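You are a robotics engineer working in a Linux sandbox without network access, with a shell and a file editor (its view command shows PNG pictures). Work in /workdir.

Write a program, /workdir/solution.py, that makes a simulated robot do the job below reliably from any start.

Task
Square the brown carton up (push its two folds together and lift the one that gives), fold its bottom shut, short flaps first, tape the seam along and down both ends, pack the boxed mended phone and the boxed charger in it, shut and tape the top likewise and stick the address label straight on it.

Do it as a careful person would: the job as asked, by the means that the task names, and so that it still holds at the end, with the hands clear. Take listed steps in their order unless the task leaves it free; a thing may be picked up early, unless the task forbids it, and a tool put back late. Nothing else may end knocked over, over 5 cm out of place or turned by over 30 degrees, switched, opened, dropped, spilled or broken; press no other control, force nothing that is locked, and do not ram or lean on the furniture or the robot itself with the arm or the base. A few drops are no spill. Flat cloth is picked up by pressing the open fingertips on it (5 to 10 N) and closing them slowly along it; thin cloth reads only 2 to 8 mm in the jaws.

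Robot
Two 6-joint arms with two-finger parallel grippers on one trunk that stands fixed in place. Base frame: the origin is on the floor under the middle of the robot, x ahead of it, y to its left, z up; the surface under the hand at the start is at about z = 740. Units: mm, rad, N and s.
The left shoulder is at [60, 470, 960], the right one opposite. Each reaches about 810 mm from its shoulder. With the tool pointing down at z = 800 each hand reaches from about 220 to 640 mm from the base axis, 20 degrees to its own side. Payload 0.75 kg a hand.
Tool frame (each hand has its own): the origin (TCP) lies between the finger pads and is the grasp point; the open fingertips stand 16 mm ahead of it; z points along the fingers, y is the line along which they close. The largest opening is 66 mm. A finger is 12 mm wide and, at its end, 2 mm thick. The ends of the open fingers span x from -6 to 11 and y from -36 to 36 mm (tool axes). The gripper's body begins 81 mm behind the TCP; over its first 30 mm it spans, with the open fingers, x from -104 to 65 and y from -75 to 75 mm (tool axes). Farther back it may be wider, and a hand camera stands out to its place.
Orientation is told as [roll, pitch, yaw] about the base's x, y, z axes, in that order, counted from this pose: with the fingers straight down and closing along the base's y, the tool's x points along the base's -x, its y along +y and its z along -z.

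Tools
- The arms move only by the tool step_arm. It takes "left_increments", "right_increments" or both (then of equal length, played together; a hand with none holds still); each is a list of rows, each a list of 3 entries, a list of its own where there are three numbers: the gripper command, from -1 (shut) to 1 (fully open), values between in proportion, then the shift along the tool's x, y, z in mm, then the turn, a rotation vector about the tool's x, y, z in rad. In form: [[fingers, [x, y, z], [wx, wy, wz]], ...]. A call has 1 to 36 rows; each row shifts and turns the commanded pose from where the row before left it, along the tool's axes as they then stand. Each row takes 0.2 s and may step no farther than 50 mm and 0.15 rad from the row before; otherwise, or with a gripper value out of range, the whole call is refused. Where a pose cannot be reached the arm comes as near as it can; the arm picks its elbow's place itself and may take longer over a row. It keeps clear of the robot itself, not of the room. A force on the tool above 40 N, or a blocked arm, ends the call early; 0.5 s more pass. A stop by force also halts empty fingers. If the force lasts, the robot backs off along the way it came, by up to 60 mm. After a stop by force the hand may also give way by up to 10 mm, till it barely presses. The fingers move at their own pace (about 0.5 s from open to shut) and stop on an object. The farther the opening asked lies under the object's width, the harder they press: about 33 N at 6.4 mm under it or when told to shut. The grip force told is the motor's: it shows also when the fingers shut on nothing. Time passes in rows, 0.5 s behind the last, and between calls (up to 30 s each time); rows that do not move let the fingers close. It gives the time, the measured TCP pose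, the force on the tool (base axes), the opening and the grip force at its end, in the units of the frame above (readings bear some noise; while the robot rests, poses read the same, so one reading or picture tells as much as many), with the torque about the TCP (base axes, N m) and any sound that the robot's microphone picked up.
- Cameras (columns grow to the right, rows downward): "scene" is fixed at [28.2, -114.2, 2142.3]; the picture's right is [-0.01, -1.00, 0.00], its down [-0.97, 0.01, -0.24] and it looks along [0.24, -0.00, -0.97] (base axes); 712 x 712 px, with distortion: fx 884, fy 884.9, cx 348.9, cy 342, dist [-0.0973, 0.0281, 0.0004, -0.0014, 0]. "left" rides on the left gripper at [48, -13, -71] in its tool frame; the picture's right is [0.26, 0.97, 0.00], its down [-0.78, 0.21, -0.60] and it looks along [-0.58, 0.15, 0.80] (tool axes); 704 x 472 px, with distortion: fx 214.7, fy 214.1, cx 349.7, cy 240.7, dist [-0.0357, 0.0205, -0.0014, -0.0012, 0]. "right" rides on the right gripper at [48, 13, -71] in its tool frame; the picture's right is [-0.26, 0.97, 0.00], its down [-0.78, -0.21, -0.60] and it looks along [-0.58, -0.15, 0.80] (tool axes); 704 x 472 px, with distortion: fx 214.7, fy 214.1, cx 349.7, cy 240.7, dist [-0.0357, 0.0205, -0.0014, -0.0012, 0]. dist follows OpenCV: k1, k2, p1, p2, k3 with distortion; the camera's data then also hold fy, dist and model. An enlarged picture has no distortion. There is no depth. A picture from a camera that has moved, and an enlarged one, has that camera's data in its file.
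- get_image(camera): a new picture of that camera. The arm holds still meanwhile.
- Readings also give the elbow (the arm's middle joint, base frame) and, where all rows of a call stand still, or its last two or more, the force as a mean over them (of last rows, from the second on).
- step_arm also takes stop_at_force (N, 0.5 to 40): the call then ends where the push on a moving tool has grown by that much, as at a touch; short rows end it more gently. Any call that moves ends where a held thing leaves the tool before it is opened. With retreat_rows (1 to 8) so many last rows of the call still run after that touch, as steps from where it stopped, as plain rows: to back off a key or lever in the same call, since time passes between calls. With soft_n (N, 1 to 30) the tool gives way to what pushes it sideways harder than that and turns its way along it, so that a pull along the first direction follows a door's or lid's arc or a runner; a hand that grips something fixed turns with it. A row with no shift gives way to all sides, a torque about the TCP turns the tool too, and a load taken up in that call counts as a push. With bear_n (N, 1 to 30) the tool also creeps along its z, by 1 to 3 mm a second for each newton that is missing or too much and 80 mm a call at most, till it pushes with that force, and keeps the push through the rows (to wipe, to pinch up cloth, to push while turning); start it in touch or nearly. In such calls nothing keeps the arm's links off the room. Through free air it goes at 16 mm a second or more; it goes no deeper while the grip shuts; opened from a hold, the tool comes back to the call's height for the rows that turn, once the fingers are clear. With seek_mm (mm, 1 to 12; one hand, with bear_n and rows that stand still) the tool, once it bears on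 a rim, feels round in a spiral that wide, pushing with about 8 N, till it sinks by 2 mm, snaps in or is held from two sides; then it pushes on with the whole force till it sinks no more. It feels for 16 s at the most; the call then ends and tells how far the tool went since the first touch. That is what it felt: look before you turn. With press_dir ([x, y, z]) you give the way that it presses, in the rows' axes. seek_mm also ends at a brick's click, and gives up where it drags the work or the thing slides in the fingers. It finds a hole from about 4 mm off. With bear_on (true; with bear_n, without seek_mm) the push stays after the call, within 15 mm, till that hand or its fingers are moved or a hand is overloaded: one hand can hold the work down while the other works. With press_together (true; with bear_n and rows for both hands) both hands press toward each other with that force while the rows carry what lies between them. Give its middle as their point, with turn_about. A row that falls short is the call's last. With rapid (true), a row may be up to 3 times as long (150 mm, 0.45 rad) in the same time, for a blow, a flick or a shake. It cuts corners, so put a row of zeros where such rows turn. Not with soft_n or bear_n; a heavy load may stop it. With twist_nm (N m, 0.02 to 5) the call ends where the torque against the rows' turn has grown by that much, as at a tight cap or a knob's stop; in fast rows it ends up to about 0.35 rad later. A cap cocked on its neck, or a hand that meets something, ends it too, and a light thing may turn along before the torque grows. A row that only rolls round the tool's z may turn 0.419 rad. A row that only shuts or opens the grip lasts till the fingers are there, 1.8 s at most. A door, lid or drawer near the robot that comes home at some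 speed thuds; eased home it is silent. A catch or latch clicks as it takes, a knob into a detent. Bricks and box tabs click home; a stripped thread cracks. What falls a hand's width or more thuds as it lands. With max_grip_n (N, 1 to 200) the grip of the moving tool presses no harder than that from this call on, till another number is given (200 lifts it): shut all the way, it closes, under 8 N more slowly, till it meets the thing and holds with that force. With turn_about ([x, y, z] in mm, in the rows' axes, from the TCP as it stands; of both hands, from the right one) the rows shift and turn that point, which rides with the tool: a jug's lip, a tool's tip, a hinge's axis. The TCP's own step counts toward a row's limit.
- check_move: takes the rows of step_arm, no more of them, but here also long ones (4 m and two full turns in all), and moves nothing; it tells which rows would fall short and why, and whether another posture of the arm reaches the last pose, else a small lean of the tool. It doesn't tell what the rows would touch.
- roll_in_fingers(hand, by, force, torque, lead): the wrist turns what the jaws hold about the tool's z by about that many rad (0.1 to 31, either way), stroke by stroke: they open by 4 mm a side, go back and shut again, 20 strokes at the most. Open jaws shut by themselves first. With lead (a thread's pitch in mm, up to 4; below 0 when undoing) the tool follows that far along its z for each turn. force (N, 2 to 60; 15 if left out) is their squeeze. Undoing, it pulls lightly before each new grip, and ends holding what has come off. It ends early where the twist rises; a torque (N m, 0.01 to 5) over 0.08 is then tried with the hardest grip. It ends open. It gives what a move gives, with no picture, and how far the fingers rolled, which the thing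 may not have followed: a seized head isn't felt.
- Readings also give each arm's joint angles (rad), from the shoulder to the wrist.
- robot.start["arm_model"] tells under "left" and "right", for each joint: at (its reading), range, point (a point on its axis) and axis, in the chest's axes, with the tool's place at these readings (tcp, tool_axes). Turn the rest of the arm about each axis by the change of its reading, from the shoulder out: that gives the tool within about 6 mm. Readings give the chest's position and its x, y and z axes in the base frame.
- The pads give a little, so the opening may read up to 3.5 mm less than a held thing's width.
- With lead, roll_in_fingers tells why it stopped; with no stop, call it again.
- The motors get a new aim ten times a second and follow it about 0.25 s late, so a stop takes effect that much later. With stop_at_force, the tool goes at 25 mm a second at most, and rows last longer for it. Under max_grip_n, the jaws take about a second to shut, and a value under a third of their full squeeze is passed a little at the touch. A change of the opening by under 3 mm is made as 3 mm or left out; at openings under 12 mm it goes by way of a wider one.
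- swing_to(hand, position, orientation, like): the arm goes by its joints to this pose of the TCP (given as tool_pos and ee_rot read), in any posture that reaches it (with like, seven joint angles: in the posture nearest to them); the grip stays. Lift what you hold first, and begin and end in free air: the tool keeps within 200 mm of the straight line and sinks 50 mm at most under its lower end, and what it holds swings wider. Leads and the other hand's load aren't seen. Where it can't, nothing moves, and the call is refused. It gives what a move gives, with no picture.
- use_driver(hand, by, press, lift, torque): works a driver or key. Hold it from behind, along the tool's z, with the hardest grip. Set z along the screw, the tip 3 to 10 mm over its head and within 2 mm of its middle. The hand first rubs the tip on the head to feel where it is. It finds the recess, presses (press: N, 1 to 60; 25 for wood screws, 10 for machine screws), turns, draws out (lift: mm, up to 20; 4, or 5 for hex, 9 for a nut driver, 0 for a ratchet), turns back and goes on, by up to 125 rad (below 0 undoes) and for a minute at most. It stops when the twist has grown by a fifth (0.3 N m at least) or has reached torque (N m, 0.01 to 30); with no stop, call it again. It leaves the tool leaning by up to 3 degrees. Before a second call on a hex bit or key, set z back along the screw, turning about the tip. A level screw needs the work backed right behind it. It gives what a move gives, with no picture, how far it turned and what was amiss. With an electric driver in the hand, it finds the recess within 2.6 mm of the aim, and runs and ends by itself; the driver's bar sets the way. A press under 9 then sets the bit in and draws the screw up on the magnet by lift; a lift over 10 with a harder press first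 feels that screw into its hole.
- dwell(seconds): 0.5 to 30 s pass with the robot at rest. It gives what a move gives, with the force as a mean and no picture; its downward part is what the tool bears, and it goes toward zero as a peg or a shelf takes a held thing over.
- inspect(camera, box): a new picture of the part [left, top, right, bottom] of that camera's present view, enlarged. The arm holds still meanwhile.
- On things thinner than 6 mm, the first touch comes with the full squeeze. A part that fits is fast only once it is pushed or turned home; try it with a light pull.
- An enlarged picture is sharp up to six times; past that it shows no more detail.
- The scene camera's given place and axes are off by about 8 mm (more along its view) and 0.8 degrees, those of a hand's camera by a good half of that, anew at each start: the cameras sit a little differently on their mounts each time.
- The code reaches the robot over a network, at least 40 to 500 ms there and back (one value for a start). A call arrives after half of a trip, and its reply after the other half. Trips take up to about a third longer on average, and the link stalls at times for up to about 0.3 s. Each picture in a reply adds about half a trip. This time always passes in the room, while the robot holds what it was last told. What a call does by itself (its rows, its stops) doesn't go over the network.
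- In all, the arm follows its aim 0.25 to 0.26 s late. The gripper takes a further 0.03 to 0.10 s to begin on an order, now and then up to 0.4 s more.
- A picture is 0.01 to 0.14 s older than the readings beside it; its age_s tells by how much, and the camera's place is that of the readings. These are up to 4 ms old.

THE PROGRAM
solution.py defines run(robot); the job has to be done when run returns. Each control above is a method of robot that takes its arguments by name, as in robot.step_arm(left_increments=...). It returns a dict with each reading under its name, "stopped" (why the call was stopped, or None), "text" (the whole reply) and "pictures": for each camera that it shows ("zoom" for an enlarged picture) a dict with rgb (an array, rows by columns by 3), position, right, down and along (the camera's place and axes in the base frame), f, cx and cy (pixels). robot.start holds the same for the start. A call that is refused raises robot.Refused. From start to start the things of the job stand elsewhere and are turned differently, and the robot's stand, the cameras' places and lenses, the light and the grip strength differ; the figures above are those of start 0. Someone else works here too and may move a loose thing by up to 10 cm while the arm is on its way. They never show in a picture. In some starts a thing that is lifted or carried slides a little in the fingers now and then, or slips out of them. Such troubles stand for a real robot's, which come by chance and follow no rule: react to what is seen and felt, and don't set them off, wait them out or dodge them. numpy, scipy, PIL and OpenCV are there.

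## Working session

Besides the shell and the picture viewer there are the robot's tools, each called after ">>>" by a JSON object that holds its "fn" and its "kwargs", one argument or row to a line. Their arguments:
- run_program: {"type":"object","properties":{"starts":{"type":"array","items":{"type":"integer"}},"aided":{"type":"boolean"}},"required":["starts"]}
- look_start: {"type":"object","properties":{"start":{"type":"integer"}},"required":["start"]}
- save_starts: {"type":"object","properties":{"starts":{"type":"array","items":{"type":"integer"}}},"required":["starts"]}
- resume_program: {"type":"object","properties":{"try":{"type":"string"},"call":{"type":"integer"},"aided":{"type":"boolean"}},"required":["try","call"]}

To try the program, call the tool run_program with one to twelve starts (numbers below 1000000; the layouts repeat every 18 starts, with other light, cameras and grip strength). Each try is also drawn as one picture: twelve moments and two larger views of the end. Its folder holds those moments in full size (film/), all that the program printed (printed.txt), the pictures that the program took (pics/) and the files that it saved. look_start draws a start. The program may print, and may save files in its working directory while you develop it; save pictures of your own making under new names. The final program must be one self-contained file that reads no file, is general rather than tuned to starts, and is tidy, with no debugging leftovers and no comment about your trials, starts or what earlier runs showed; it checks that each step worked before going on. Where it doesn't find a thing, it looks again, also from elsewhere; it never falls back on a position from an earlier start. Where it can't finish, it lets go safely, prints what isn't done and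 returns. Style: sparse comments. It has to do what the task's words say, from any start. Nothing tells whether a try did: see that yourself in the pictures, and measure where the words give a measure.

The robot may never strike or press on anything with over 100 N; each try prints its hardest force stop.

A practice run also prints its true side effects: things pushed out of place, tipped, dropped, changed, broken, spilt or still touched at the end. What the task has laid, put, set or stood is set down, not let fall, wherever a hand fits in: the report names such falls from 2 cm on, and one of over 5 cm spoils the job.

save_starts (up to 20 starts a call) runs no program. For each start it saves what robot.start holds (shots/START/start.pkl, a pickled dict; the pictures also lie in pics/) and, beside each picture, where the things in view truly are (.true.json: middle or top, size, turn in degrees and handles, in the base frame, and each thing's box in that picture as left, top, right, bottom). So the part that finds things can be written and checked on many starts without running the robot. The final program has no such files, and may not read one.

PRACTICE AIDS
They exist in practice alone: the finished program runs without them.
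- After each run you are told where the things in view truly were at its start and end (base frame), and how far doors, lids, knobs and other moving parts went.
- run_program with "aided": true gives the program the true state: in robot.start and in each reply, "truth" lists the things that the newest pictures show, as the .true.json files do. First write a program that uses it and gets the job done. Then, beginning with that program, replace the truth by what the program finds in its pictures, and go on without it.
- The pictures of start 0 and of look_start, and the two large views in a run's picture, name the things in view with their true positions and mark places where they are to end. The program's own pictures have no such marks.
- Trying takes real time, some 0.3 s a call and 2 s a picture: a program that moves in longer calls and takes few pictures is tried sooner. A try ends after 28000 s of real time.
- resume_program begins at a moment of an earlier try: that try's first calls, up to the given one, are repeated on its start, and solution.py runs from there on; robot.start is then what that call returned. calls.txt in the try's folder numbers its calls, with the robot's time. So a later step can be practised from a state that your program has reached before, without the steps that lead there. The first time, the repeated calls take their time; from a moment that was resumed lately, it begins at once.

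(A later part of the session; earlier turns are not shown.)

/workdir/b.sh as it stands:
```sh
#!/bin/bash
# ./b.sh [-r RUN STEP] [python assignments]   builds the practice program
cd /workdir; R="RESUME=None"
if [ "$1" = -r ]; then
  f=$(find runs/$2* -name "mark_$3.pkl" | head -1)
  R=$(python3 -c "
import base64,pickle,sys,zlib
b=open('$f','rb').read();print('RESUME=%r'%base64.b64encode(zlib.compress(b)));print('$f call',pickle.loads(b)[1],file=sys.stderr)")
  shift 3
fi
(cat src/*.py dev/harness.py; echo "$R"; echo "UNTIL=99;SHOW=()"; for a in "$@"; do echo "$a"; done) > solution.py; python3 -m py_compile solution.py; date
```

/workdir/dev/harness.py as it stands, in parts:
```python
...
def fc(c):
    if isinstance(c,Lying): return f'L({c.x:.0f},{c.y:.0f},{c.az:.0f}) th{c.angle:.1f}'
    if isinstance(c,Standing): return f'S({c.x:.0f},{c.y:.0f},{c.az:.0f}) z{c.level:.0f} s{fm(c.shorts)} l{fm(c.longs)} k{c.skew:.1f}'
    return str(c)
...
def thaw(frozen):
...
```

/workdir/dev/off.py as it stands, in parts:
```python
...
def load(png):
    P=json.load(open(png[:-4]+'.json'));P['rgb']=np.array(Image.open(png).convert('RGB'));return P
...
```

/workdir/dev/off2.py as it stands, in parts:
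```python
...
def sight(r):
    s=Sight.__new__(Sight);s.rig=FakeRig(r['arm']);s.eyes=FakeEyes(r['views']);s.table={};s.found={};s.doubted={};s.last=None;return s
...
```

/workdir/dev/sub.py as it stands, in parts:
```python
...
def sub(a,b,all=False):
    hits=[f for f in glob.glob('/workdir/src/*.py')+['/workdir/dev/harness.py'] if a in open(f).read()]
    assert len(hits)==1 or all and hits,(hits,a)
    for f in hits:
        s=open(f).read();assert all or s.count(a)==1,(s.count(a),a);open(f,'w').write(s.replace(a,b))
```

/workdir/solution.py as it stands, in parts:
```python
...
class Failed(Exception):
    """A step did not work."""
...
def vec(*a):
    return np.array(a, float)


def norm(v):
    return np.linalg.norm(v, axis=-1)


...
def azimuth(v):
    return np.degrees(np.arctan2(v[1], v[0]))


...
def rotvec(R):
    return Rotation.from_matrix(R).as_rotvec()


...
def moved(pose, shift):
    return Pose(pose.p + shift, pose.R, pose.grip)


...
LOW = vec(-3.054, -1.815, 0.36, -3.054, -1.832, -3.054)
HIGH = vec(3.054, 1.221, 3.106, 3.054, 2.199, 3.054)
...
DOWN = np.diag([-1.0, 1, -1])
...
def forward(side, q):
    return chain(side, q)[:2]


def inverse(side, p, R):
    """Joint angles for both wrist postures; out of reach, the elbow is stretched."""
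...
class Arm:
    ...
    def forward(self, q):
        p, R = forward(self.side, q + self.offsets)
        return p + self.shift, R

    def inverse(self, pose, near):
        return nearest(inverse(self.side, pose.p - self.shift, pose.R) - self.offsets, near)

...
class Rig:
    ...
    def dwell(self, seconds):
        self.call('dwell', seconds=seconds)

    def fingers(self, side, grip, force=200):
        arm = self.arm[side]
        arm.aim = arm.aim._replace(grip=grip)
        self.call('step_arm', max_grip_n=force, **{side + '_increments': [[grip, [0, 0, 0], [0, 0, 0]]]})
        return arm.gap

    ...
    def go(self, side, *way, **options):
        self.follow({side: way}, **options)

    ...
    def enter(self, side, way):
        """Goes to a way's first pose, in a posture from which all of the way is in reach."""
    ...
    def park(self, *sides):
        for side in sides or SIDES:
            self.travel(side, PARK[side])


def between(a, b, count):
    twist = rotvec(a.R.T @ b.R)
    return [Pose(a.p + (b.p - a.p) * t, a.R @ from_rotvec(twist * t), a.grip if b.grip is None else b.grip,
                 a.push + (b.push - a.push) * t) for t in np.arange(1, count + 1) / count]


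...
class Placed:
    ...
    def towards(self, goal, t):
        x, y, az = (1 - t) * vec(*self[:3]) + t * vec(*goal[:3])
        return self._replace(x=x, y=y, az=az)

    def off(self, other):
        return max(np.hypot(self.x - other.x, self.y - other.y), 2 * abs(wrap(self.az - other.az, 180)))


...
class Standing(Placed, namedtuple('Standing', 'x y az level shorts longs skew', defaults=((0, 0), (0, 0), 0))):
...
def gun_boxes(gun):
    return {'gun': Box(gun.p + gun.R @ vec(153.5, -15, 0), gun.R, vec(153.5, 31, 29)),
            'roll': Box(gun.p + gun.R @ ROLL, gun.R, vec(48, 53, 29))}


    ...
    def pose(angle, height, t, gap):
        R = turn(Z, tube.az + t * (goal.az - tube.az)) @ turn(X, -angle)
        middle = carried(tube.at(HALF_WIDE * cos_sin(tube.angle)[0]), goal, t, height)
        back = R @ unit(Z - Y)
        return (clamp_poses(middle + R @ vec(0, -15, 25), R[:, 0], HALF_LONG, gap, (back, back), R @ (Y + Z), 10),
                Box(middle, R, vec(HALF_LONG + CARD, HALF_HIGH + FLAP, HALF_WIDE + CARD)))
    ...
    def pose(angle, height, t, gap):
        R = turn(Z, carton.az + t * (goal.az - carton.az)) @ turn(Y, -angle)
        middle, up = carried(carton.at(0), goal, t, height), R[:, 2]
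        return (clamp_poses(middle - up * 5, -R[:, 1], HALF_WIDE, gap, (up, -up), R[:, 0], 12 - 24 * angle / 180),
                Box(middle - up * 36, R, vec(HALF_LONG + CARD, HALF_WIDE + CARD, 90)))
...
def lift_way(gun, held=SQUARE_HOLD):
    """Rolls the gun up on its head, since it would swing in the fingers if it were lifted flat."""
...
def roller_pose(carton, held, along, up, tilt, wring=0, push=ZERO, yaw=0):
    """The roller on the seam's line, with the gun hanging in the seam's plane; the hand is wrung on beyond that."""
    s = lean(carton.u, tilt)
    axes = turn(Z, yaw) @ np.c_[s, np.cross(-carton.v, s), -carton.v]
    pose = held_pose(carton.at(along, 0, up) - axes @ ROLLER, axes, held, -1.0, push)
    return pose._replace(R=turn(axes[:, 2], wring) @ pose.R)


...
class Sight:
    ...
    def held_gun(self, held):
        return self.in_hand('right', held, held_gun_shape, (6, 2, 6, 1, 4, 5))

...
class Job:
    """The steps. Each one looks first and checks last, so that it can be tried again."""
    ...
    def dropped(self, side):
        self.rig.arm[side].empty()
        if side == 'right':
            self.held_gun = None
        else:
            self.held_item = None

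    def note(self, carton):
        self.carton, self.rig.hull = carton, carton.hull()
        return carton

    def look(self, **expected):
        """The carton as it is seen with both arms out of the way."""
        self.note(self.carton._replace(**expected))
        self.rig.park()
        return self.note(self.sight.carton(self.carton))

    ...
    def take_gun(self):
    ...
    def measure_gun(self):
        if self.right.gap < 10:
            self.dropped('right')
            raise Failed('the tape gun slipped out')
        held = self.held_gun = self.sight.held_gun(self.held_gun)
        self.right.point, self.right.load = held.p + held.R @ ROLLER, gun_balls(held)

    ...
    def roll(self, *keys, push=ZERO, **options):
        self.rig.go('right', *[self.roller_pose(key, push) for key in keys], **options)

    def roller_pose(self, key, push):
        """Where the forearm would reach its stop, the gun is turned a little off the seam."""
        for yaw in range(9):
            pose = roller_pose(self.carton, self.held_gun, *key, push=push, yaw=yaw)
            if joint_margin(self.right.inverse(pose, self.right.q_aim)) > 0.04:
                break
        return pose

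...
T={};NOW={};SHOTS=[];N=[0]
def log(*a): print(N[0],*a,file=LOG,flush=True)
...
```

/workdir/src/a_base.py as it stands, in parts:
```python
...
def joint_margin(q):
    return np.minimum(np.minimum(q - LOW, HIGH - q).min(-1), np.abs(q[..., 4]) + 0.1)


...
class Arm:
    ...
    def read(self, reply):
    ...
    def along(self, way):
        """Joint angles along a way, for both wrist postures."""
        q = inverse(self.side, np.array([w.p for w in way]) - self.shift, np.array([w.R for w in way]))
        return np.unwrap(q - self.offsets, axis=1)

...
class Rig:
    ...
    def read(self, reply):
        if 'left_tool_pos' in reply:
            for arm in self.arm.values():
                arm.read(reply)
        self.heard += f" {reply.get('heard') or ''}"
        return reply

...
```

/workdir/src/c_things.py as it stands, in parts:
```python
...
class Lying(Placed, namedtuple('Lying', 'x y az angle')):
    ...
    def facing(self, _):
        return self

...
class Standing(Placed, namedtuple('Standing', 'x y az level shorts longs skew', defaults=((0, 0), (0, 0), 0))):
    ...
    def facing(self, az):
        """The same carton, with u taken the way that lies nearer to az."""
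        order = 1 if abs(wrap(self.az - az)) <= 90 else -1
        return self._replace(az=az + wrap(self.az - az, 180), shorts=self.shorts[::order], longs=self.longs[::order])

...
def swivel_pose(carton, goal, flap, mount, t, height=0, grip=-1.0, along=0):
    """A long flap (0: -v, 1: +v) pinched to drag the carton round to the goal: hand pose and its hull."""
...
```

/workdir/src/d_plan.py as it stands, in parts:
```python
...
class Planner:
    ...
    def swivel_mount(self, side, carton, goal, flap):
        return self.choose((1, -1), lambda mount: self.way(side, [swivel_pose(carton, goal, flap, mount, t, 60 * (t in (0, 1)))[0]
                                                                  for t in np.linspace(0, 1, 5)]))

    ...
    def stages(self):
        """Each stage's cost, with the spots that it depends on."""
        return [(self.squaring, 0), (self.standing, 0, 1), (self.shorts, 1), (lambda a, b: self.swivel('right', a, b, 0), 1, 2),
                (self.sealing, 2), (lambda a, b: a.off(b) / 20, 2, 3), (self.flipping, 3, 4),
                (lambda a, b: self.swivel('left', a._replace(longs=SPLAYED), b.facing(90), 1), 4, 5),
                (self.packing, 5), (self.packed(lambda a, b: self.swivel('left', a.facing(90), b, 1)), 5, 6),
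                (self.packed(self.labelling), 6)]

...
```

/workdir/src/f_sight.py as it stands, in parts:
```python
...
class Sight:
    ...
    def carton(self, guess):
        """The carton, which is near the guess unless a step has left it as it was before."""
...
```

```bash
cd /workdir/dev && cat load.py sub.py && cat > t1.py <<'E'
exec(open('rec.py').read())
def jobat(run,k):
    first,n,known,st=pickle.load(open(f'/workdir/runs/{run}/mark_{k}.pkl','rb'));job=thaw(st);job.rig.boxes=job.planner.boxes;job.planner.swept=[];return job
job=jobat('077_start12',14);print([fc(s) for s in job.spots])
goal=job.spots.top;c=job.carton.facing(goal.az+45);print(fc(c))
for mount in (1,-1):
    way=[swivel_pose(c,goal,1,mount,t,h)[0] for t,h in [(0,60),(0,0),(.5,0),(1,0),(1,30),(1,60)]]
    for q in job.left.along(way): print(mount,np.round(q,2).tolist()[-3:],np.round(joint_margin(q),2))
print(job.planner.swivel_mount('left',c,goal,1))
for st,*needs in job.planner.stages(): print(round(st(*[job.spots[n] for n in needs]),1),end=' ')
E
python3 t1.py
```

```text
import glob,pickle,sys,time,os
for f in sorted(glob.glob('/workdir/src/*.py')): exec(compile(open(f).read(),f,'exec'))
np.set_printoptions(precision=1,suppress=True,linewidth=200)
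def mkview(d): v=View.__new__(View);v.__dict__.update(d);return v
def survey(path):
    V,err,T=pickle.load(open(path,'rb'));return [mkview(d) for d in V],err,T
def save(ims,cols,name='m',k=1):
    ims=[cv2.cvtColor(i.astype(np.uint8),cv2.COLOR_GRAY2RGB) if i.ndim==2 else i.astype(np.uint8) for i in ims]
    h,w=max(i.shape[0] for i in ims),max(i.shape[1] for i in ims);o=np.zeros((h*-(-len(ims)//cols),w*cols,3),np.uint8)
    for i,im in enumerate(ims): o[i//cols*h:,i%cols*w:][:im.shape[0],:im.shape[1]]=im
    cv2.imwrite(f'/workdir/pics/{name}.png',cv2.resize(o,None,fx=k,fy=k,interpolation=cv2.INTER_AREA)[...,::-1])
import glob
def sub(a,b,all=False):
    hits=[f for f in glob.glob('/workdir/src/*.py')+['/workdir/dev/harness.py'] if a in open(f).read()]
    assert len(hits)==1 or all and hits,(hits,a)
    for f in hits:
        s=open(f).read();assert all or s.count(a)==1,(s.count(a),a);open(f,'w').write(s.replace(a,b))
['L(365,-120,-90) th2.0', 'S(380,-110,-90) z916 s[0 0] l[0 0] k0.0', 'S(375,-150,2) z916 s[0 0] l[0 0] k0.0', 'S(375,-150,2) z916 s[90 90] l[90 90] k0.0', 'S(400,-110,0) z842 s[0 0] l[0 0] k0.0', 'S(360,10,-90) z842 s[0 0] l[-20 -20] k0.0', 'S(395,-160,-2) z842 s[0 0] l[0 0] k0.0']
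S(355,10,90) z842 s[85 94] l[-18 -16] k-2.2
1 [[-0.97, 1.07, 0.35, -0.11, 1.49, 2.2], [-0.96, 1.04, 0.32, -0.11, 1.56, 2.2], [-0.95, 1.05, 0.2, -0.12, 1.67, 2.19]] [ 0.8  0.7  0.7 -0.  -0.  -0.2]
1 [[-0.97, 1.07, 0.35, -3.25, -1.5, -0.94], [-0.96, 1.04, 0.32, -3.26, -1.56, -0.94], [-0.95, 1.05, 0.2, -3.26, -1.67, -0.96]] [ 0.1  0.1  0.1 -0.2 -0.2 -0.2]
-1 [[-0.97, 1.07, 0.35, -0.11, 1.49, -0.94], [-0.96, 1.04, 0.32, -0.11, 1.56, -0.94], [-0.95, 1.05, 0.2, -0.12, 1.67, -0.96]] [ 0.1  0.1  0.7 -0.  -0.  -0.2]
-1 [[-0.97, 1.07, 0.35, -3.25, -1.5, 2.2], [-0.96, 1.04, 0.32, -3.26, -1.56, 2.2], [-0.95, 1.05, 0.2, -3.26, -1.67, 2.19]] [ 0.2  0.3  0.1 -0.2 -0.2 -0.2]
(1, np.float64(26.795935024505464))
0.0 0.0 0.0 0.0 0.3 0.0 0.0 0.0 0.0 0.0 2.1 
```

```bash
cd /workdir && cat > /tmp/e.py <<'E'
import sys;sys.path.insert(0,'dev')
from sub import sub
sub("from scipy.spatial.transform import Rotation\n","from scipy.optimize import least_squares\nfrom scipy.spatial.transform import Rotation\n")
sub('''    def along(self, way):
''','''    def reach(self, pose, near):
        """Joint angles within their stops; where that needs it, the hand leans about its working point."""
        def miss(q):
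            p, R = self.forward(q)
            return np.r_[p - pose.p + (R - pose.R) @ self.point, 40 * rotvec(pose.R.T @ R)]

        q = self.inverse(pose, near)
        if (q < LOW).any() or (q > HIGH).any():
            q = least_squares(miss, np.clip(q, LOW + 0.1, HIGH - 0.1), bounds=(LOW, HIGH)).x
        if norm(miss(q)) > 9 or np.abs(q - near).max() > 0.5:
            raise Failed(f'the {self.side} arm cannot reach {pose.p.round()}')
        return q

    def along(self, way):
''')
sub('''            before, q = q, arm.inverse(pose, q)
            if (q < LOW - vec(0, 0, 0.1, 0, 0, 0)).any() or (q > HIGH).any() or np.abs(q - before).max() > 0.4:
                raise Failed(f'the {side} arm cannot reach {pose.p.round()}')
''','''            before, q = q, arm.reach(pose, q)
''')
sub('''        if joint_margin(q).min() < -0.05:
            raise Failed(f'the {side} arm cannot reach')
''','''        q = list(map(arm.reach, way, q))
''')
sub("130, np.arange(-48, 49, 4))","130, np.arange(-88, 92, 4))")
sub('''            rig.go(side, *way, step=12, twist=0.08)
''','''            self.note(carton.towards(goal, 1))
            rig.go(side, *way, step=12, twist=0.08)
''')
sub("if self.look(x=goal.x, y=goal.y, az=goal.az).off(goal) > 20:","if self.look().off(goal) > 20:")
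sub('''(-142, -40, 40, wring / 2), (-150, 40, 40), step=10)
        self.measure_gun()
''','''(-142, -40, 40, wring / 2), (-150, 40, 40), step=10)
        for tilt in (0, -15, -30):  # the gun's own weight sets it straight in the fingers again
            self.roll((-110, 50, tilt), twist=0.07)
            self.measure_gun()
            if abs(azimuth(DOWN @ self.held_gun.R[:, 0])) < 3:
                break
''')
E
python3 /tmp/e.py; cat > dev/x5.py <<'E'

_tape=Job.tape
def tape(self,spot):
    _tape(self,spot);log('SECOND TIME');_tape(self,spot)
Job.tape=tape
TRIES=1
E
./b.sh -r 077_start0 7 'UNTIL=8'; cat dev/x5.py >> solution.py
```

```text
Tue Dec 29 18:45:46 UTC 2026runs/077_start0/mark_7.pkl call 202
```

>>> {"fn": "resume_program", "kwargs": {
  "try": "077_start0",
  "call": 202,
  "aided": true
}}

```text
start 0: the program ran to its end; ended at 571 s after 101 calls; force stops 0; side effects: none; picture: runs/078_start0/film.png
truly, at the start (base frame, mm): brown carton middle [395.0, -110.0, 742.0], turned -108.0 degrees; boxed mended phone middle [271.0, 123.0, 765.0], turned -80.0 degrees; brown carton inside top [352.0, -96.0, 818.0], turned -108.0 degrees; boxed charger middle [446.0, 204.0, 755.0], turned -162.0 degrees; address label middle [582.0, 137.0, 815.0], turned -88.0 degrees; brown carton front bottom flap middle [310.0, -82.0, 742.0], turned to 0.0 degrees (shut 90.0, open 0.0); brown carton left bottom flap middle [325.0, -50.0, 748.0], turned to 0.0 degrees (shut 90.0, open 0.0); brown carton back bottom flap middle [264.0, -225.0, 751.0], turned to 0.0 degrees (shut 90.0, open 0.0); brown carton left wall middle [406.0, -77.0, 748.0], turned to 2.0 degrees (shut 90.0, open 0.0); brown carton back wall middle [348.0, -253.0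, 751.0], turned to 178.0 degrees (shut 90.0, open 0.0); brown carton left top flap middle [486.0, -103.0, 748.0], turned to 0.0 degrees (shut 90.0, open 0.0); brown carton front top flap middle [479.0, -138.0, 742.0], turned to 0.0 degrees (shut 90.0, open 0.0); brown carton back top flap middle [433.0, -280.0, 751.0], turned to 0.0 degrees (shut 90.0, open 0.0); label feeder middle [608.0, 138.0, 777.0], turned -88.0 degrees; grey caddy middle [391.0, 440.0, 764.0], turned -90.0 degrees; red tape gun middle [394.0, -471.0, 769.0], turned 10.0 degrees
truly, at the end (base frame, mm): brown carton middle [369.0, -214.0, 866.0], turned 1.0 degrees; boxed mended phone middle [276.0, 213.0, 765.0], turned 0.0 degrees; brown carton inside top [367.0, -137.0, 911.0], turned 1.0 degrees; boxed charger middle [446.0, 204.0, 755.0], turned -162.0 degrees; address label middle [582.0, 137.0, 815.0], turned -88.0 degrees; orange press pad middle [315.0, -654.0, 767.0], turned -90.0 degrees; press pad rest middle [315.0, -654.0, 752.0], turned -90.0 degrees; red dust blower middle [450.0, 605.0, 800.0], turned -90.0 degrees; bare display middle [308.0, -758.0, 766.0], turned -90.0 degrees; cracked black glass middle [324.0, -758.0, 768.0], turned -90.0 degrees
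truly, parts that move: brown carton front bottom flap turns from 90 (shut) to 0 (open) degrees: 0 at the start, -1.8 to 90.4 on the way, 90.3 at the end; brown carton left bottom flap turns from 90 (shut) to 0 (open) degrees: 0 at the start, 0 to 154.7 on the way, 93.8 at the end; brown carton back bottom flap turns from 90 (shut) to 0 (open) degrees: 0 at the start, 0 to 90.4 on the way, 90.4 at the end; brown carton left wall turns from 90 (shut) to 0 (open) degrees: 2 at the start, 2 to 135 on the way, 87.5 at the end; brown carton back wall turns from 90 (shut) to 0 (open) degrees: 178 at the start, 45 to 178 on the way, 92.5 at the end; brown carton left top flap turns from 90 (shut) to 0 (open) degrees: 0 at the start, 0 to 0 on the way, 0 at the end; brown carton front top flap turns from 90 (shut) to 0 (open) degrees: 0 at the start, -1.7 to 3.3 on the way, -0.4 at the end; brown carton back top flap turns from 90 (shut) to 0 (open) degrees: 0 at the start, -0.5 to 3.9 on the way, 1.5 at the end
  @299 step 7 Giving up: stopped in row 4 (right hand): the held thing left the tool; the commanded pose is now the measured one
NOT DONE from 7 tape the bottom
calls 303 cpu 5
```

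```bash
cd /workdir && cut -c1-150 runs/078_start0/log.txt | tail -32
```

```text
269 step 4 t525 r[111 -139 1051] e[-1 -1 -3] F[-0 -0 -0] Ty0.29 g21.8  
270 step 4 t527 r[96 -139 1038] e[-2 -0 -3] F[-0 -0 -1] Ty0.27 g21.8  
271 step 3 t528 r[93 -139 1016] e[-2 -1 -2] F[1 0 0] Ty0.31 g21.8  
272 SEE held_gun [-3 -0 -5 -0 1 0] sc0.65 true[0 -5 -4 0 1 1] roller err[6 -0 3] 0.4s
273 step 3 t529 r[101 -137 1016] e[-4 3 -2] F[-5 -4 -2] Ty0.42 g21.8  
274 step 2 t530 r[103 -135 1017] e[-3 5 -1] F[-7 -2 -1] Ty0.65 g21.8 rip 
275 step 1 t531 r[104 -135 1017] e[-5 6 -5] F[-6 -3 0] Ty0.83 g21.8  
276 step 1 t532 r[104 -134 1017] e[-5 6 -7] F[-5 -2 -1] Ty0.94 g22.6  
277 step 4 t533 r[108 -136 1007] e[-5 4 -2] F[-9 -4 1] Ty0.70 g22.6  
278 step 3 t534 r[117 -135 1003] e[-5 6 -2] F[-8 -4 -0] Ty0.68 g22.6 rip 
279 step 1 t535 r[134 -137 1016] e[-3 2 -1] F[-3 0 -11] Ty0.88 g23.0  
280 step 1 t536 r[145 -137 1025] e[-2 2 0] F[-3 2 -9] Ty0.77 g23.0  
281 step 1 t537 r[156 -137 1032] e[-3 2 1] F[-3 0 -10] Ty0.80 g23.0 snap 
282 step 4 t538 r[142 -138 1052] e[-1 2 2] F[1 1 -10] Ty0.27 g23.0  
283 step 4 t539 r[139 -137 1088] e[1 3 3] F[1 1 -9] Ty0.25 g23.0  
284 step 4 t541 r[135 -138 1124] e[-0 1 3] F[1 0 -8] Ty0.25 g23.0  
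285 step 4 t542 r[200 -136 1134] e[-2 1 0] F[-4 -2 -6] Ty0.16 g23.0  
286 step 4 t544 r[268 -137 1145] e[0 -0 -1] F[-4 -2 -6] Ty0.11 g22.6  
287 step 2 t544 r[302 -136 1152] e[-0 -1 -1] F[-5 -2 -6] Ty0.06 g21.8  
288 SEE held_gun [-6 -0 -3 -0 4 2] sc0.64 true[-9 -6 -3 0 5 2] roller err[7 -1 3] 0.4s
289 step 6 t547 l[358 -74 974] e[1 1 -1] F[0 1 -3] Ty-0.03 g65.9  
290 step 28 t553 l[230 568 1144] e[0 -1 1] F[2 2 3] Ty-0.17 g65.9  
292 step 4 t555 r[363 -246 1177] e[-1 1 4] F[1 1 -8] Ty0.11 g21.8  
293 step 4 t556 r[429 -357 1115] e[1 1 2] F[-6 1 -5] Ty0.15 g21.8  
295 SEE held_gun [-6 -0 -3 -0 4 2] sc0.67 true[-8 -7 -6 0 4 2] roller err[6 1 3] 0.4s
296 step 4 t559 r[413 -374 1077] e[-2 2 -2] F[1 0 -2] Ty0.21 g21.8  
297 step 4 t560 r[394 -397 1031] e[-5 1 -3] F[2 0 -2] Ty0.25 g21.8  
298 step 4 t562 r[390 -417 981] e[-3 1 -3] F[-5 3 -4] Ty0.26 g21.8  
299 step 4 t564 r[389 -438 934] e[24 -23 -25] F[-1 1 -0] Ty0.00 g0.0  stopped in row 4 (right hand): the held thing left the tool; the commanded pose 
299 FAILED stopped in row 4 (right hand): the held thing left the tool; the commanded pose is now the measured one check:332<play:360<play:2205<follow
301 step 9 t567 r[388 -438 1017] e[-1 -0 3] F[-0 0 -3] Ty0.00 g0.0  
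302 step 14 t570 r[226 -573 1143] e[-2 1 -3] F[0 -0 -3] Ty0.10 g0.0  
```

```bash
cd /workdir && cat > dev/x6.py <<'E'

def return_gun(self):
    rig = self.rig
    rig.park('left')
    rig.boxes.update(gun_boxes(self.gun_home))
    rig.enter('right', lift_way(self.gun_home, self.held_gun)[::-1])
    rig.dwell(20)
    self.measure_gun()
    way = lift_way(self.gun_home, self.held_gun)[::-1]
    for a,b in zip(way[:5],way[1:]):
        for p in between(a,b,3):
            rig.go('right',p,step=15);self.sight.held_gun(self.held_gun);t=T['red tape gun'];log('gun',t['centre'],t['tilt'],t['yaw'])
    self.right.weight = 2.5
    rig.go('right', *way[6:], step=12)
    self.measure_gun()
    rig.go('right', lift_way(self.gun_home, self.held_gun)[0], step=5, twist=0.05)
    rig.fingers('right', 1.0)
    self.dropped('right')
    self.gun = self.gun_home
    rig.go('right', moved(self.right.aim, Z * 90))
Job.return_gun=return_gun
E
./b.sh -r 077_start0 7 'UNTIL=8'; cat dev/x6.py dev/x5.py >> solution.py
```

```text
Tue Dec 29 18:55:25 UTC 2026runs/077_start0/mark_7.pkl call 202
```

>>> {"fn": "resume_program", "kwargs": {
  "try": "077_start0",
  "call": 202,
  "aided": true
}}

```text
start 0: the program ran to its end; ended at 786 s after 263 calls; force stops 0; side effects: none; picture: runs/079_start0/film.png
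truly, at the start (base frame, mm): brown carton middle [395.0, -110.0, 742.0], turned -108.0 degrees; boxed mended phone middle [271.0, 123.0, 765.0], turned -80.0 degrees; brown carton inside top [352.0, -96.0, 818.0], turned -108.0 degrees; boxed charger middle [446.0, 204.0, 755.0], turned -162.0 degrees; address label middle [582.0, 137.0, 815.0], turned -88.0 degrees; brown carton front bottom flap middle [310.0, -82.0, 742.0], turned to 0.0 degrees (shut 90.0, open 0.0); brown carton left bottom flap middle [325.0, -50.0, 748.0], turned to 0.0 degrees (shut 90.0, open 0.0); brown carton back bottom flap middle [264.0, -225.0, 751.0], turned to 0.0 degrees (shut 90.0, open 0.0); brown carton left wall middle [406.0, -77.0, 748.0], turned to 2.0 degrees (shut 90.0, open 0.0); brown carton back wall middle [348.0, -253.0, 751.0], turned to 178.0 degrees (shut 90.0, open 0.0); brown carton left top flap middle [486.0, -103.0, 748.0], turned to 0.0 degrees (shut 90.0, open 0.0); brown carton front top flap middle [479.0, -138.0, 742.0], turned to 0.0 degrees (shut 90.0, open 0.0); brown carton back top flap middle [433.0, -280.0, 751.0], turned to 0.0 degrees (shut 90.0, open 0.0); label feeder middle [608.0, 138.0, 777.0], turned -88.0 degrees; grey caddy middle [391.0, 440.0, 764.0], turned -90.0 degrees; red tape gun middle [394.0, -471.0, 769.0], turned 10.0 degrees
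truly, at the end (base frame, mm): brown carton middle [368.0, -213.0, 866.0], turned 1.0 degrees; boxed mended phone middle [276.0, 213.0, 765.0], turned 0.0 degrees; brown carton inside top [367.0, -136.0, 911.0], turned 1.0 degrees; boxed charger middle [446.0, 204.0, 755.0], turned -162.0 degrees; address label middle [582.0, 137.0, 815.0], turned -88.0 degrees; orange press pad middle [315.0, -654.0, 767.0], turned -90.0 degrees; press pad rest middle [315.0, -654.0, 752.0], turned -90.0 degrees; red dust blower middle [450.0, 605.0, 800.0], turned -90.0 degrees; bare display middle [308.0, -758.0, 766.0], turned -90.0 degrees; cracked black glass middle [324.0, -758.0, 768.0], turned -90.0 degrees; red tape gun middle [394.0, -469.0, 769.0], turned 11.0 degrees
truly, parts that move: brown carton front bottom flap turns from 90 (shut) to 0 (open) degrees: 0 at the start, 0 to 90.4 on the way, 90.3 at the end; brown carton left bottom flap turns from 90 (shut) to 0 (open) degrees: 0 at the start, 0 to 93.9 on the way, 93.8 at the end; brown carton back bottom flap turns from 90 (shut) to 0 (open) degrees: 0 at the start, 0 to 90.4 on the way, 90.4 at the end; brown carton left wall turns from 90 (shut) to 0 (open) degrees: 2 at the start, 2 to 87.5 on the way, 87.5 at the end; brown carton back wall turns from 90 (shut) to 0 (open) degrees: 178 at the start, 92.5 to 178 on the way, 92.5 at the end; brown carton left top flap turns from 90 (shut) to 0 (open) degrees: 0 at the start, 0 to 0 on the way, 0 at the end; brown carton front top flap turns from 90 (shut) to 0 (open) degrees: 0 at the start, -0.8 to 2 on the way, 0.7 at the end; brown carton back top flap turns from 90 (shut) to 0 (open) degrees: 0 at the start, 0 to 0 on the way, 0 at the end
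calls 465 cpu 21
```

```bash
cd /workdir && awk '/snap/{f=1} f' runs/079_start0/log.txt | cut -c1-150 | sed -n '8,200p' | grep -v " gun \[" | head -120
```

```text
290 SEE held_gun [-18 -0 -2 -0 10 2] sc0.69 true[-18 -6 -2 0 10 1] roller err[5 -0 1] 0.4s
291 step 6 t548 l[360 -75 973] e[4 -0 -1] F[-1 0 -3] Ty-0.07 g65.9  
292 step 28 t554 l[229 570 1142] e[-0 1 0] F[3 0 3] Ty-0.13 g65.9  
294 step 4 t556 r[363 -244 1185] e[-0 1 3] F[1 -0 -8] Ty0.07 g21.8  
295 step 4 t558 r[423 -356 1123] e[-4 0 -1] F[1 0 -2] Ty0.16 g21.8  
297 dwel 0 t579 l[229 569 1140] e[-1 0 -2] F[-0 -0 1] Ty-0.01 g65.9 r[424 -357 1115] e[-7 -1 -9] F[-1 -0 -5] Ty0.16 g21.8  
298 SEE held_gun [-20 -0 -1 -0 10 1] sc0.70 true[-17 -7 -4 0 10 2] roller err[9 0 -1] 0.4s
299 step 3 t581 r[410 -370 1093] e[-3 2 -2] F[0 0 -2] Ty0.21 g21.8  
300 SEE held_gun [-21 -0 -1 -0 11 2] sc0.67 true[-16 -8 -4 0 10 2] roller err[9 2 -2] 0.4s
301 step 3 t583 r[395 -385 1059] e[-5 1 -5] F[1 1 -2] Ty0.24 g21.8  
302 SEE held_gun [-19 -0 -2 0 10 1] sc0.65 true[-15 -8 -4 0 11 1] roller err[9 -1 0] 0.4s
303 step 3 t584 r[381 -396 1028] e[-6 4 -5] F[0 0 -2] Ty0.27 g21.8  
304 SEE held_gun [-20 -0 -1 -0 10 2] sc0.64 true[-14 -8 -4 0 10 2] roller err[11 -1 -0] 0.4s
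305 step 3 t586 r[381 -412 995] e[-2 -0 -2] F[-4 2 -3] Ty0.29 g21.8  
306 SEE held_gun [-20 -0 -1 0 10 1] sc0.64 true[-13 -7 -3 0 11 2] roller err[12 -1 0] 0.4s
307 step 3 t588 r[378 -425 956] e[-2 0 -5] F[-3 3 -3] Ty0.32 g21.8  
308 SEE held_gun [-20 -0 -2 -0 11 2] sc0.64 true[-11 -8 -3 0 10 2] roller err[12 1 1] 0.4s
309 step 3 t590 r[376 -440 919] e[-3 -1 -6] F[-2 1 -3] Ty0.40 g21.8  
310 SEE held_gun [-19 -0 -2 0 10 1] sc0.67 true[-11 -7 -3 0 10 2] roller err[11 -0 2] 0.4s
311 step 2 t591 r[378 -446 908] e[-5 -2 -3] F[-4 3 -3] Ty0.35 g21.8  
312 SEE held_gun [-20 -0 -2 0 10 1] sc0.68 true[-11 -6 -2 0 11 2] roller err[11 -2 3] 0.4s
313 step 2 t592 r[382 -453 895] e[-5 -3 -3] F[-4 2 -2] Ty0.38 g21.8  
314 SEE held_gun [-20 -0 -1 -0 11 2] sc0.67 true[-10 -7 -1 0 11 2] roller err[12 -1 1] 0.4s
315 step 2 t594 r[388 -460 880] e[-2 -3 -4] F[-4 2 -2] Ty0.28 g21.8  
316 SEE held_gun [-20 -0 -1 0 11 1] sc0.69 true[-10 -6 -2 0 11 2] roller err[14 -2 2] 0.4s
317 step 1 t595 r[387 -461 880] e[0 -1 -0] F[-0 0 -8] Ty0.35 g21.8  
318 SEE held_gun [-19 -0 -2 0 11 1] sc0.66 true[-9 -6 -1 0 12 2] roller err[13 -1 3] 0.4s
319 step 1 t596 r[384 -464 879] e[-0 -1 0] F[-1 -0 -8] Ty0.39 g21.8  
320 SEE held_gun [-20 -0 -2 -0 12 2] sc0.64 true[-10 -5 -0 0 13 1] roller err[12 -4 2] 0.4s
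321 step 1 t598 r[383 -467 877] e[0 -3 -0] F[-0 0 -8] Ty0.37 g21.8  
322 SEE held_gun [-20 -0 -1 -0 13 2] sc0.64 true[-9 -5 -0 0 14 1] roller err[12 -4 1] 0.4s
323 step 1 t599 r[380 -470 875] e[0 -2 -0] F[0 1 -8] Ty0.36 g21.8  
324 SEE held_gun [-22 -0 0 0 14 1] sc0.62 true[-10 -4 1 0 15 2] roller err[15 -2 3] 0.4s
325 step 1 t600 r[378 -473 872] e[2 -3 2] F[-1 -0 -7] Ty0.26 g21.8  
326 SEE held_gun [-22 -0 0 0 14 1] sc0.64 true[-9 -4 2 0 15 1] roller err[14 -2 1] 0.4s
327 step 1 t601 r[376 -476 870] e[2 -2 3] F[-0 0 -7] Ty0.24 g21.8  
328 SEE held_gun [-21 -0 0 0 14 1] sc0.63 true[-9 -3 2 0 14 2] roller err[13 -1 1] 0.4s
329 step 12 t605 r[347 -497 765] e[1 1 2] F[-5 -1 21] Ty0.12 g21.8  
330 SEE held_gun [-21 0 -2 0 9 0] sc0.63 true[-7 2 -2 0 10 0] roller err[14 1 5] 0.4s
331 step 1 t606 r[347 -497 765] e[2 4 4] F[-8 2 15] Ty-0.27 g21.8  
332 step 1 t608 r[347 -497 765] e[2 5 4] F[-1 1 -0] Ty-0.11 g65.9  
333 step 3 t609 r[348 -497 854] e[2 1 0] F[-1 2 -3] Ty-0.10 g65.9  
334 step 10 t612 r[227 -573 1147] e[-0 2 1] F[1 0 -3] Ty-0.09 g65.9  
336 SEE carton S(379,-138,1) z916 s[90 90] l[90 90] k2.6 sc0.61 err[9 0 -0] true k2.5 0.2s
336 SEE taped True 0.0s
336 SECOND TIME
337 SEE carton S(378,-138,1) z916 s[90 90] l[90 90] k2.7 sc0.60 err[9 0 -0] true k2.5 0.2s
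339 step 10 t616 r[363 -494 852] e[1 -2 3] F[1 0 1] Ty0.11 g65.9  
341 SEE confirm gun[67] 0.1s
342 step 6 t618 r[361 -493 768] e[-2 -0 -1] F[1 0 2] Ty0.11 g65.9  
343 step 1 t620 r[360 -493 766] e[-3 -0 -3] F[2 0 14] Ty0.35 g21.8  
344 step 15 t623 r[401 -463 875] e[-2 -0 -0] F[1 -2 -1] Ty0.06 g21.8  
345 step 20 t628 r[424 -358 1105] e[-0 0 -3] F[1 -0 -7] Ty0.11 g21.8  
346 SEE held_gun [-2 0 -2 0 -2 1] sc0.66 true[-5 -7 -5 -0 -2 1] roller err[6 0 5] 0.4s
347 step 35 t636 l[326 -131 991] e[1 0 -2] F[-3 8 -1] Ty0.04 g65.9  
349 SEE confirm carton[62] 0.1s
350 step 8 t639 l[323 -130 936] e[-2 1 1] F[1 -6 17] Ty0.00 g65.9  
351 step 4 t640 r[521 -269 1139] e[-3 -0 -0] F[-6 0 -4] Ty0.16 g21.8  
352 step 4 t642 r[558 -134 1165] e[-3 -0 -1] F[-9 -2 -6] Ty0.07 g21.8  
353 step 3 t643 r[559 -130 1072] e[-3 2 -4] F[1 1 -2] Ty0.09 g21.8  
355 SEE held_gun [-2 0 -2 -0 -2 1] sc0.66 true[-7 -7 -4 -0 -2 1] roller err[8 0 6] 0.4s
356 step 3 t645 r[545 -132 1051] e[-2 1 1] F[10 2 -6] Ty0.09 g21.8  
357 SEE held_gun [-2 0 -2 -0 -2 0] sc0.65 true[-7 -6 -4 -0 -2 1] roller err[8 1 5] 0.4s
358 step 3 t647 r[537 -134 1052] e[0 -0 1] F[9 3 -5] Ty-0.07 g21.8  
359 step 2 t648 r[534 -134 1052] e[1 -0 1] F[10 3 -6] Ty-0.35 g21.8  
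360 step 1 t649 r[535 -134 1052] e[7 1 -0] F[12 1 -6] Ty-0.77 g21.8  
361 step 1 t650 r[535 -134 1052] e[8 0 -1] F[11 1 -7] Ty-0.82 g22.2  
362 step 1 t650 r[535 -134 1052] e[9 0 -2] F[11 2 -5] Ty-0.93 g23.0  
363 step 4 t652 r[535 -134 1067] e[7 -0 -2] F[5 0 -7] Ty-0.82 g23.0 rip 
364 step 4 t653 r[535 -134 1083] e[7 -0 -3] F[5 -1 -9] Ty-0.75 g23.0 rip 
365 step 3 t654 r[536 -134 1095] e[7 0 -2] F[4 -0 -8] Ty-0.73 g23.0 rip 
366 step 4 t656 r[541 -135 1102] e[0 -1 1] F[0 1 -7] Ty0.09 g21.8  
367 step 4 t657 r[541 -135 1124] e[1 -1 2] F[0 0 -7] Ty0.07 g21.8  
368 step 4 t658 r[523 -133 1130] e[-0 1 2] F[9 3 -4] Ty0.10 g21.8  
369 step 1 t659 r[518 -134 1129] e[0 0 1] F[8 2 -5] Ty0.09 g21.8  
370 SEE held_gun [-5 0 -2 -0 -2 -1] sc0.65 true[-10 -7 -4 0 -1 -0] roller err[8 -1 5] 0.4s
371 step 2 t660 r[517 -135 1123] e[-0 1 4] F[1 1 8] Ty0.02 g21.8 rip 
372 step 1 t661 r[518 -135 1123] e[-0 1 1] F[1 1 2] Ty-0.01 g21.8  
373 step 4 t663 r[499 -137 1122] e[-0 -1 -0] F[8 2 3] Ty0.15 g21.8 rip 
374 step 1 t663 r[493 -137 1122] e[1 -1 -1] F[8 2 4] Ty0.15 g21.8  
375 step 4 t665 r[471 -136 1123] e[0 0 -0] F[6 1 2] Ty0.15 g21.8 rip 
376 step 1 t666 r[465 -136 1123] e[-0 0 -0] F[7 1 2] Ty0.13 g21.8  
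377 step 4 t667 r[445 -137 1123] e[1 -0 0] F[7 1 3] Ty0.11 g21.8 rip 
378 step 1 t668 r[439 -137 1123] e[1 -0 0] F[6 1 4] Ty0.13 g21.8  
379 step 24 t673 l[354 -72 936] e[-2 1 1] F[5 -3 19] Ty-0.15 g65.9 rip 
380 step 1 t674 r[437 -136 1123] e[-1 1 -0] F[4 0 0] Ty0.22 g21.8  
381 step 4 t675 r[417 -137 1124] e[1 -0 -0] F[6 2 2] Ty0.07 g21.8  
382 step 3 t676 r[399 -137 1125] e[1 1 0] F[6 2 3] Ty0.05 g21.8 rip 
383 step 4 t678 r[376 -137 1125] e[2 -1 0] F[6 3 2] Ty-0.02 g21.8  
384 step 3 t679 r[359 -138 1125] e[2 -1 -0] F[5 0 2] Ty0.04 g21.8 rip 
385 step 4 t680 r[338 -139 1124] e[3 -2 0] F[6 2 3] Ty-0.07 g21.8 rip 
386 step 2 t681 r[327 -139 1124] e[4 -2 0] F[6 2 2] Ty-0.07 g21.8  
387 step 4 t683 r[305 -139 1123] e[2 -2 -0] F[4 3 4] Ty-0.11 g21.8 rip 
388 step 2 t684 r[296 -139 1123] e[5 -1 0] F[5 0 4] Ty-0.17 g21.8  
389 step 4 t685 r[274 -139 1122] e[4 -2 -0] F[5 1 2] Ty-0.20 g21.8 rip 
390 step 2 t686 r[263 -140 1122] e[4 -2 -0] F[6 1 2] Ty-0.16 g21.8 rip 
391 step 4 t687 r[241 -139 1121] e[4 -1 0] F[6 2 2] Ty-0.24 g21.8 rip 
392 step 1 t688 r[236 -140 1120] e[5 -2 0] F[4 2 3] Ty-0.30 g21.8  
393 step 4 t690 r[221 -140 1121] e[-2 -0 0] F[5 3 -5] Ty0.18 g21.8  
394 step 4 t691 r[203 -141 1115] e[-2 -1 1] F[5 3 -4] Ty0.20 g21.8  
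395 step 4 t692 r[186 -142 1109] e[0 -1 1] F[5 3 -4] Ty0.23 g21.8  
396 step 4 t694 r[166 -142 1103] e[-2 -1 1] F[3 4 -5] Ty0.25 g21.8  
397 step 4 t695 r[148 -142 1095] e[-2 -1 1] F[4 4 -5] Ty0.25 g21.8  
398 step 4 t696 r[138 -141 1076] e[1 -4 -6] F[0 1 -2] Ty0.27 g21.8  
399 step 4 t698 r[121 -141 1065] e[-3 -1 -3] F[1 0 -2] Ty0.27 g21.8  
400 step 4 t699 r[109 -142 1049] e[-1 -1 -5] F[1 0 0] Ty0.28 g21.8  
401 step 4 t701 r[96 -141 1035] e[-2 -1 -6] F[0 0 -0] Ty0.30 g21.8  
402 step 3 t702 r[93 -142 1014] e[-1 -2 -5] F[-0 0 -1] Ty0.31 g21.8  
403 SEE held_gun [-3 -0 -3 -0 -2 1] sc0.66 true[-0 -5 -2 -0 -2 1] roller err[5 -1 2] 0.4s
404 step 3 t704 r[100 -139 1014] e[-4 2 -4] F[-4 -3 -5] Ty0.44 g21.8  
405 step 2 t705 r[102 -138 1016] e[-4 4 -3] F[-9 -3 -0] Ty0.65 g21.8 rip 
406 step 1 t705 r[103 -138 1016] e[-5 3 -6] F[-5 0 -8] Ty0.87 g22.2  
407 step 1 t706 r[104 -138 1018] e[-5 3 -5] F[-5 1 -10] Ty1.00 g23.0  
408 step 4 t708 r[109 -139 1006] e[-4 2 -4] F[-8 -3 -2] Ty0.73 g23.0 rip 
409 step 3 t709 r[118 -139 1002] e[-4 3 -3] F[-7 -4 1] Ty0.73 g23.0  
410 step 1 t710 r[134 -140 1013] e[-4 -1 -4] F[-3 0 -11] Ty0.78 g23.0  
411 step 1 t710 r[144 -139 1022] e[-3 -0 -2] F[-4 -0 -10] Ty0.78 g23.0  
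412 step 1 t711 r[155 -139 1031] e[-3 -1 -1] F[-3 1 -9] Ty0.79 g23.0 snap 
413 step 4 t712 r[141 -140 1052] e[-0 -0 2] F[1 -1 -10] Ty0.26 g23.0  
414 step 4 t714 r[137 -140 1088] e[-2 0 3] F[1 1 -9] Ty0.28 g23.0  
```

```bash
cd /workdir && ls runs | tr '\n' ' '; ls runs/078_start0/film runs/079_start0/pics | head -70 | tr '\n' ' '; tail -12 runs/078_start0/calls.txt | cut -c1-260; grep -n " gun \[" runs/079_start0/log.txt | head -16 | cut -c1-100
```

```text
002_start3 003_start3 004_start3 004_start9 005_start0 006_start10 006_start8 007_start10 007_start8 008_start10 008_start15 008_start17 009_start17 010_start17 011_start17 012_start17 013_start17 014_start17 015_start17 016_start17 017_start17 018_start17 019_start17 020_start17 021_start17 022_start17 023_start17 024_start17 025_start17 026_start17 027_start17 028_start17 029_start17 030_start17 031_start17 032_start17 033_start17 034_start17 035_start17 036_start17 037_start17 038_start17 039_start17 040_start17 041_start17 042_start17 043_start17 044_start17 045_start17 046_start17 047_start17 048_start17 049_start17 050_start17 051_start17 052_start17 053_start17 054_start17 055_start17 056_start17 057_start17 058_start17 059_start17 060_start17 061_start0 061_start1 061_start2 061_start3 061_start4 061_start5 062_start1 062_start7 063_start1 063_start7 064_start1 064_start7 065_start0 065_start10 065_start2 065_start3 065_start4 065_start5 065_start6 065_start8 066_start5 067_start8 068_start8 069_start8 070_start5 071_start5 072_start5 073_start5 074_start5 075_start0 075_start3 075_start9 076_start0 077_start0 077_start11 077_start12 077_start9 078_start0 079_start0 runs/078_start0/film: 00_0s.png 01_34s.png 02_60s.png 03_84s.png 04_110s.png 05_143s.png 06_172s.png 07_240s.png 08_301s.png 09_387s.png 10_466s.png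 11_571s.png  runs/079_start0/pics: 239_zoom.json 239_zoom.png 240_zoom.json 240_zoom.png 241_zoom.json 241_zoom.png 245_zoom.json 245_zoom.png 250_right.json 250_right.png 255_zoom.json 255_zoom.png 261_right.json 261_right.png 263_right.json 263_right.png 277_right.json 277_right.png 313_right.json 313_right.png 331_right.json 331_right.png 340_right.json 340_right.png 342_right.json 342_right.png 344_right.json 344_right.png 346_right.json 346_right.png 348_right.json 348_right.png 350_right.json 350_right.png 352_right.json 352_right.png 354_right.json 354_right.png 356_right.json 356_right.png 358_right.json 358_right.png 360_right.json 360_right.png 362_right.json 362_right.png 364_right.json 364_right.png 366_right.json 366_right.png 368_right.json 368_right.png 370_right.json 370_right.png 372_right.json 292 555.1 s step_arm
293 556.5 s step_arm
294 557.3 s swing_to
295 557.4 s get_image
296 559.1 s step_arm
297 560.5 s step_arm
298 562.0 s step_arm
299 563.9 s step_arm
300 564.7 s swing_to
301 567.1 s step_arm
302 570.5 s step_arm
303 571.2 s swing_to
3:204 SEE gun [255 -514 769] 10 sc0.74 err[9 1 0 -0] 0.1s
95:300 gun [438.0, -385.0, 1044.0] 88 -16.0
98:302 gun [430.0, -400.0, 1016.0] 86 -16.0
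101:304 gun [420.0, -411.0, 992.0] 83 -15.0
104:306 gun [425.0, -426.0, 965.0] 78 -15.0
107:308 gun [425.0, -437.0, 932.0] 73 -13.0
110:310 gun [425.0, -449.0, 902.0] 68 -11.0
113:312 gun [428.0, -453.0, 892.0] 67 -9.0
116:314 gun [432.0, -458.0, 879.0] 66 -8.0
119:316 gun [438.0, -463.0, 865.0] 65 -6.0
122:318 gun [437.0, -461.0, 866.0] 63 -4.0
125:320 gun [435.0, -461.0, 865.0] 61 -2.0
128:322 gun [433.0, -462.0, 863.0] 59 -1.0
131:324 gun [430.0, -461.0, 860.0] 56 2.0
134:326 gun [428.0, -462.0, 858.0] 52 3.0
137:328 gun [425.0, -462.0, 856.0] 49 4.0
```

```bash
cd /workdir && cat > dev/x7.py <<'E'

def tape(self,spot):
    for k in range(7):
        log('ROUND',k);self.take_gun()
        self.rig.enter('right',[roller_pose(self.carton,self.held_gun,-110,120,0)]);self.measure_gun()
        self.return_gun();self.rig.park()
Job.tape=tape
TRIES=1
E
./b.sh -r 077_start0 7 'UNTIL=8'; cat dev/x7.py >> solution.py
```

```text
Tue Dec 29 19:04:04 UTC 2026runs/077_start0/mark_7.pkl call 202
```

>>> {"fn": "resume_program", "kwargs": {
  "try": "077_start0",
  "call": 202,
  "aided": true
}}

```text
start 0: the program ran to its end; ended at 671 s after 172 calls; force stops 0; side effects: none; picture: runs/080_start0/film.png
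truly, at the start (base frame, mm): brown carton middle [395.0, -110.0, 742.0], turned -108.0 degrees; boxed mended phone middle [271.0, 123.0, 765.0], turned -80.0 degrees; brown carton inside top [352.0, -96.0, 818.0], turned -108.0 degrees; boxed charger middle [446.0, 204.0, 755.0], turned -162.0 degrees; address label middle [582.0, 137.0, 815.0], turned -88.0 degrees; brown carton front bottom flap middle [310.0, -82.0, 742.0], turned to 0.0 degrees (shut 90.0, open 0.0); brown carton left bottom flap middle [325.0, -50.0, 748.0], turned to 0.0 degrees (shut 90.0, open 0.0); brown carton back bottom flap middle [264.0, -225.0, 751.0], turned to 0.0 degrees (shut 90.0, open 0.0); brown carton left wall middle [406.0, -77.0, 748.0], turned to 2.0 degrees (shut 90.0, open 0.0); brown carton back wall middle [348.0, -253.0, 751.0], turned to 178.0 degrees (shut 90.0, open 0.0); brown carton left top flap middle [486.0, -103.0, 748.0], turned to 0.0 degrees (shut 90.0, open 0.0); brown carton front top flap middle [479.0, -138.0, 742.0], turned to 0.0 degrees (shut 90.0, open 0.0); brown carton back top flap middle [433.0, -280.0, 751.0], turned to 0.0 degrees (shut 90.0, open 0.0); label feeder middle [608.0, 138.0, 777.0], turned -88.0 degrees; grey caddy middle [391.0, 440.0, 764.0], turned -90.0 degrees; red tape gun middle [394.0, -471.0, 769.0], turned 10.0 degrees
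truly, at the end (base frame, mm): brown carton middle [368.0, -217.0, 866.0], turned 0.0 degrees; boxed mended phone middle [276.0, 213.0, 765.0], turned 0.0 degrees; brown carton inside top [367.0, -140.0, 911.0], turned 0.0 degrees; boxed charger middle [446.0, 204.0, 755.0], turned -162.0 degrees; address label middle [582.0, 137.0, 815.0], turned -88.0 degrees; orange press pad middle [315.0, -654.0, 767.0], turned -90.0 degrees; press pad rest middle [315.0, -654.0, 752.0], turned -90.0 degrees; red dust blower middle [450.0, 605.0, 800.0], turned -90.0 degrees; bare display middle [308.0, -758.0, 766.0], turned -90.0 degrees; cracked black glass middle [324.0, -758.0, 768.0], turned -90.0 degrees; red tape gun middle [396.0, -458.0, 769.0], turned -2.0 degrees
truly, parts that move: brown carton front bottom flap turns from 90 (shut) to 0 (open) degrees: 0 at the start, 0 to 53.3 on the way, 53.3 at the end; brown carton left bottom flap turns from 90 (shut) to 0 (open) degrees: 0 at the start, 0 to 93.9 on the way, 93.9 at the end; brown carton back bottom flap turns from 90 (shut) to 0 (open) degrees: 0 at the start, 0 to 53.2 on the way, 53.2 at the end; brown carton left wall turns from 90 (shut) to 0 (open) degrees: 2 at the start, 2 to 87.4 on the way, 87.4 at the end; brown carton back wall turns from 90 (shut) to 0 (open) degrees: 178 at the start, 92.6 to 178 on the way, 92.6 at the end; brown carton left top flap turns from 90 (shut) to 0 (open) degrees: 0 at the start, 0 to 0 on the way, 0 at the end; brown carton front top flap turns from 90 (shut) to 0 (open) degrees: 0 at the start, -0.8 to 0 on the way, -0.8 at the end; brown carton back top flap turns from 90 (shut) to 0 (open) degrees: 0 at the start, 0 to 0 on the way, 0 at the end
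  @370 step 7 Giving up: stopped in row 9 (right hand): the held thing left the tool; the commanded pose is now the measured one
NOT DONE from 7 tape the bottom
calls 374 cpu 10
```

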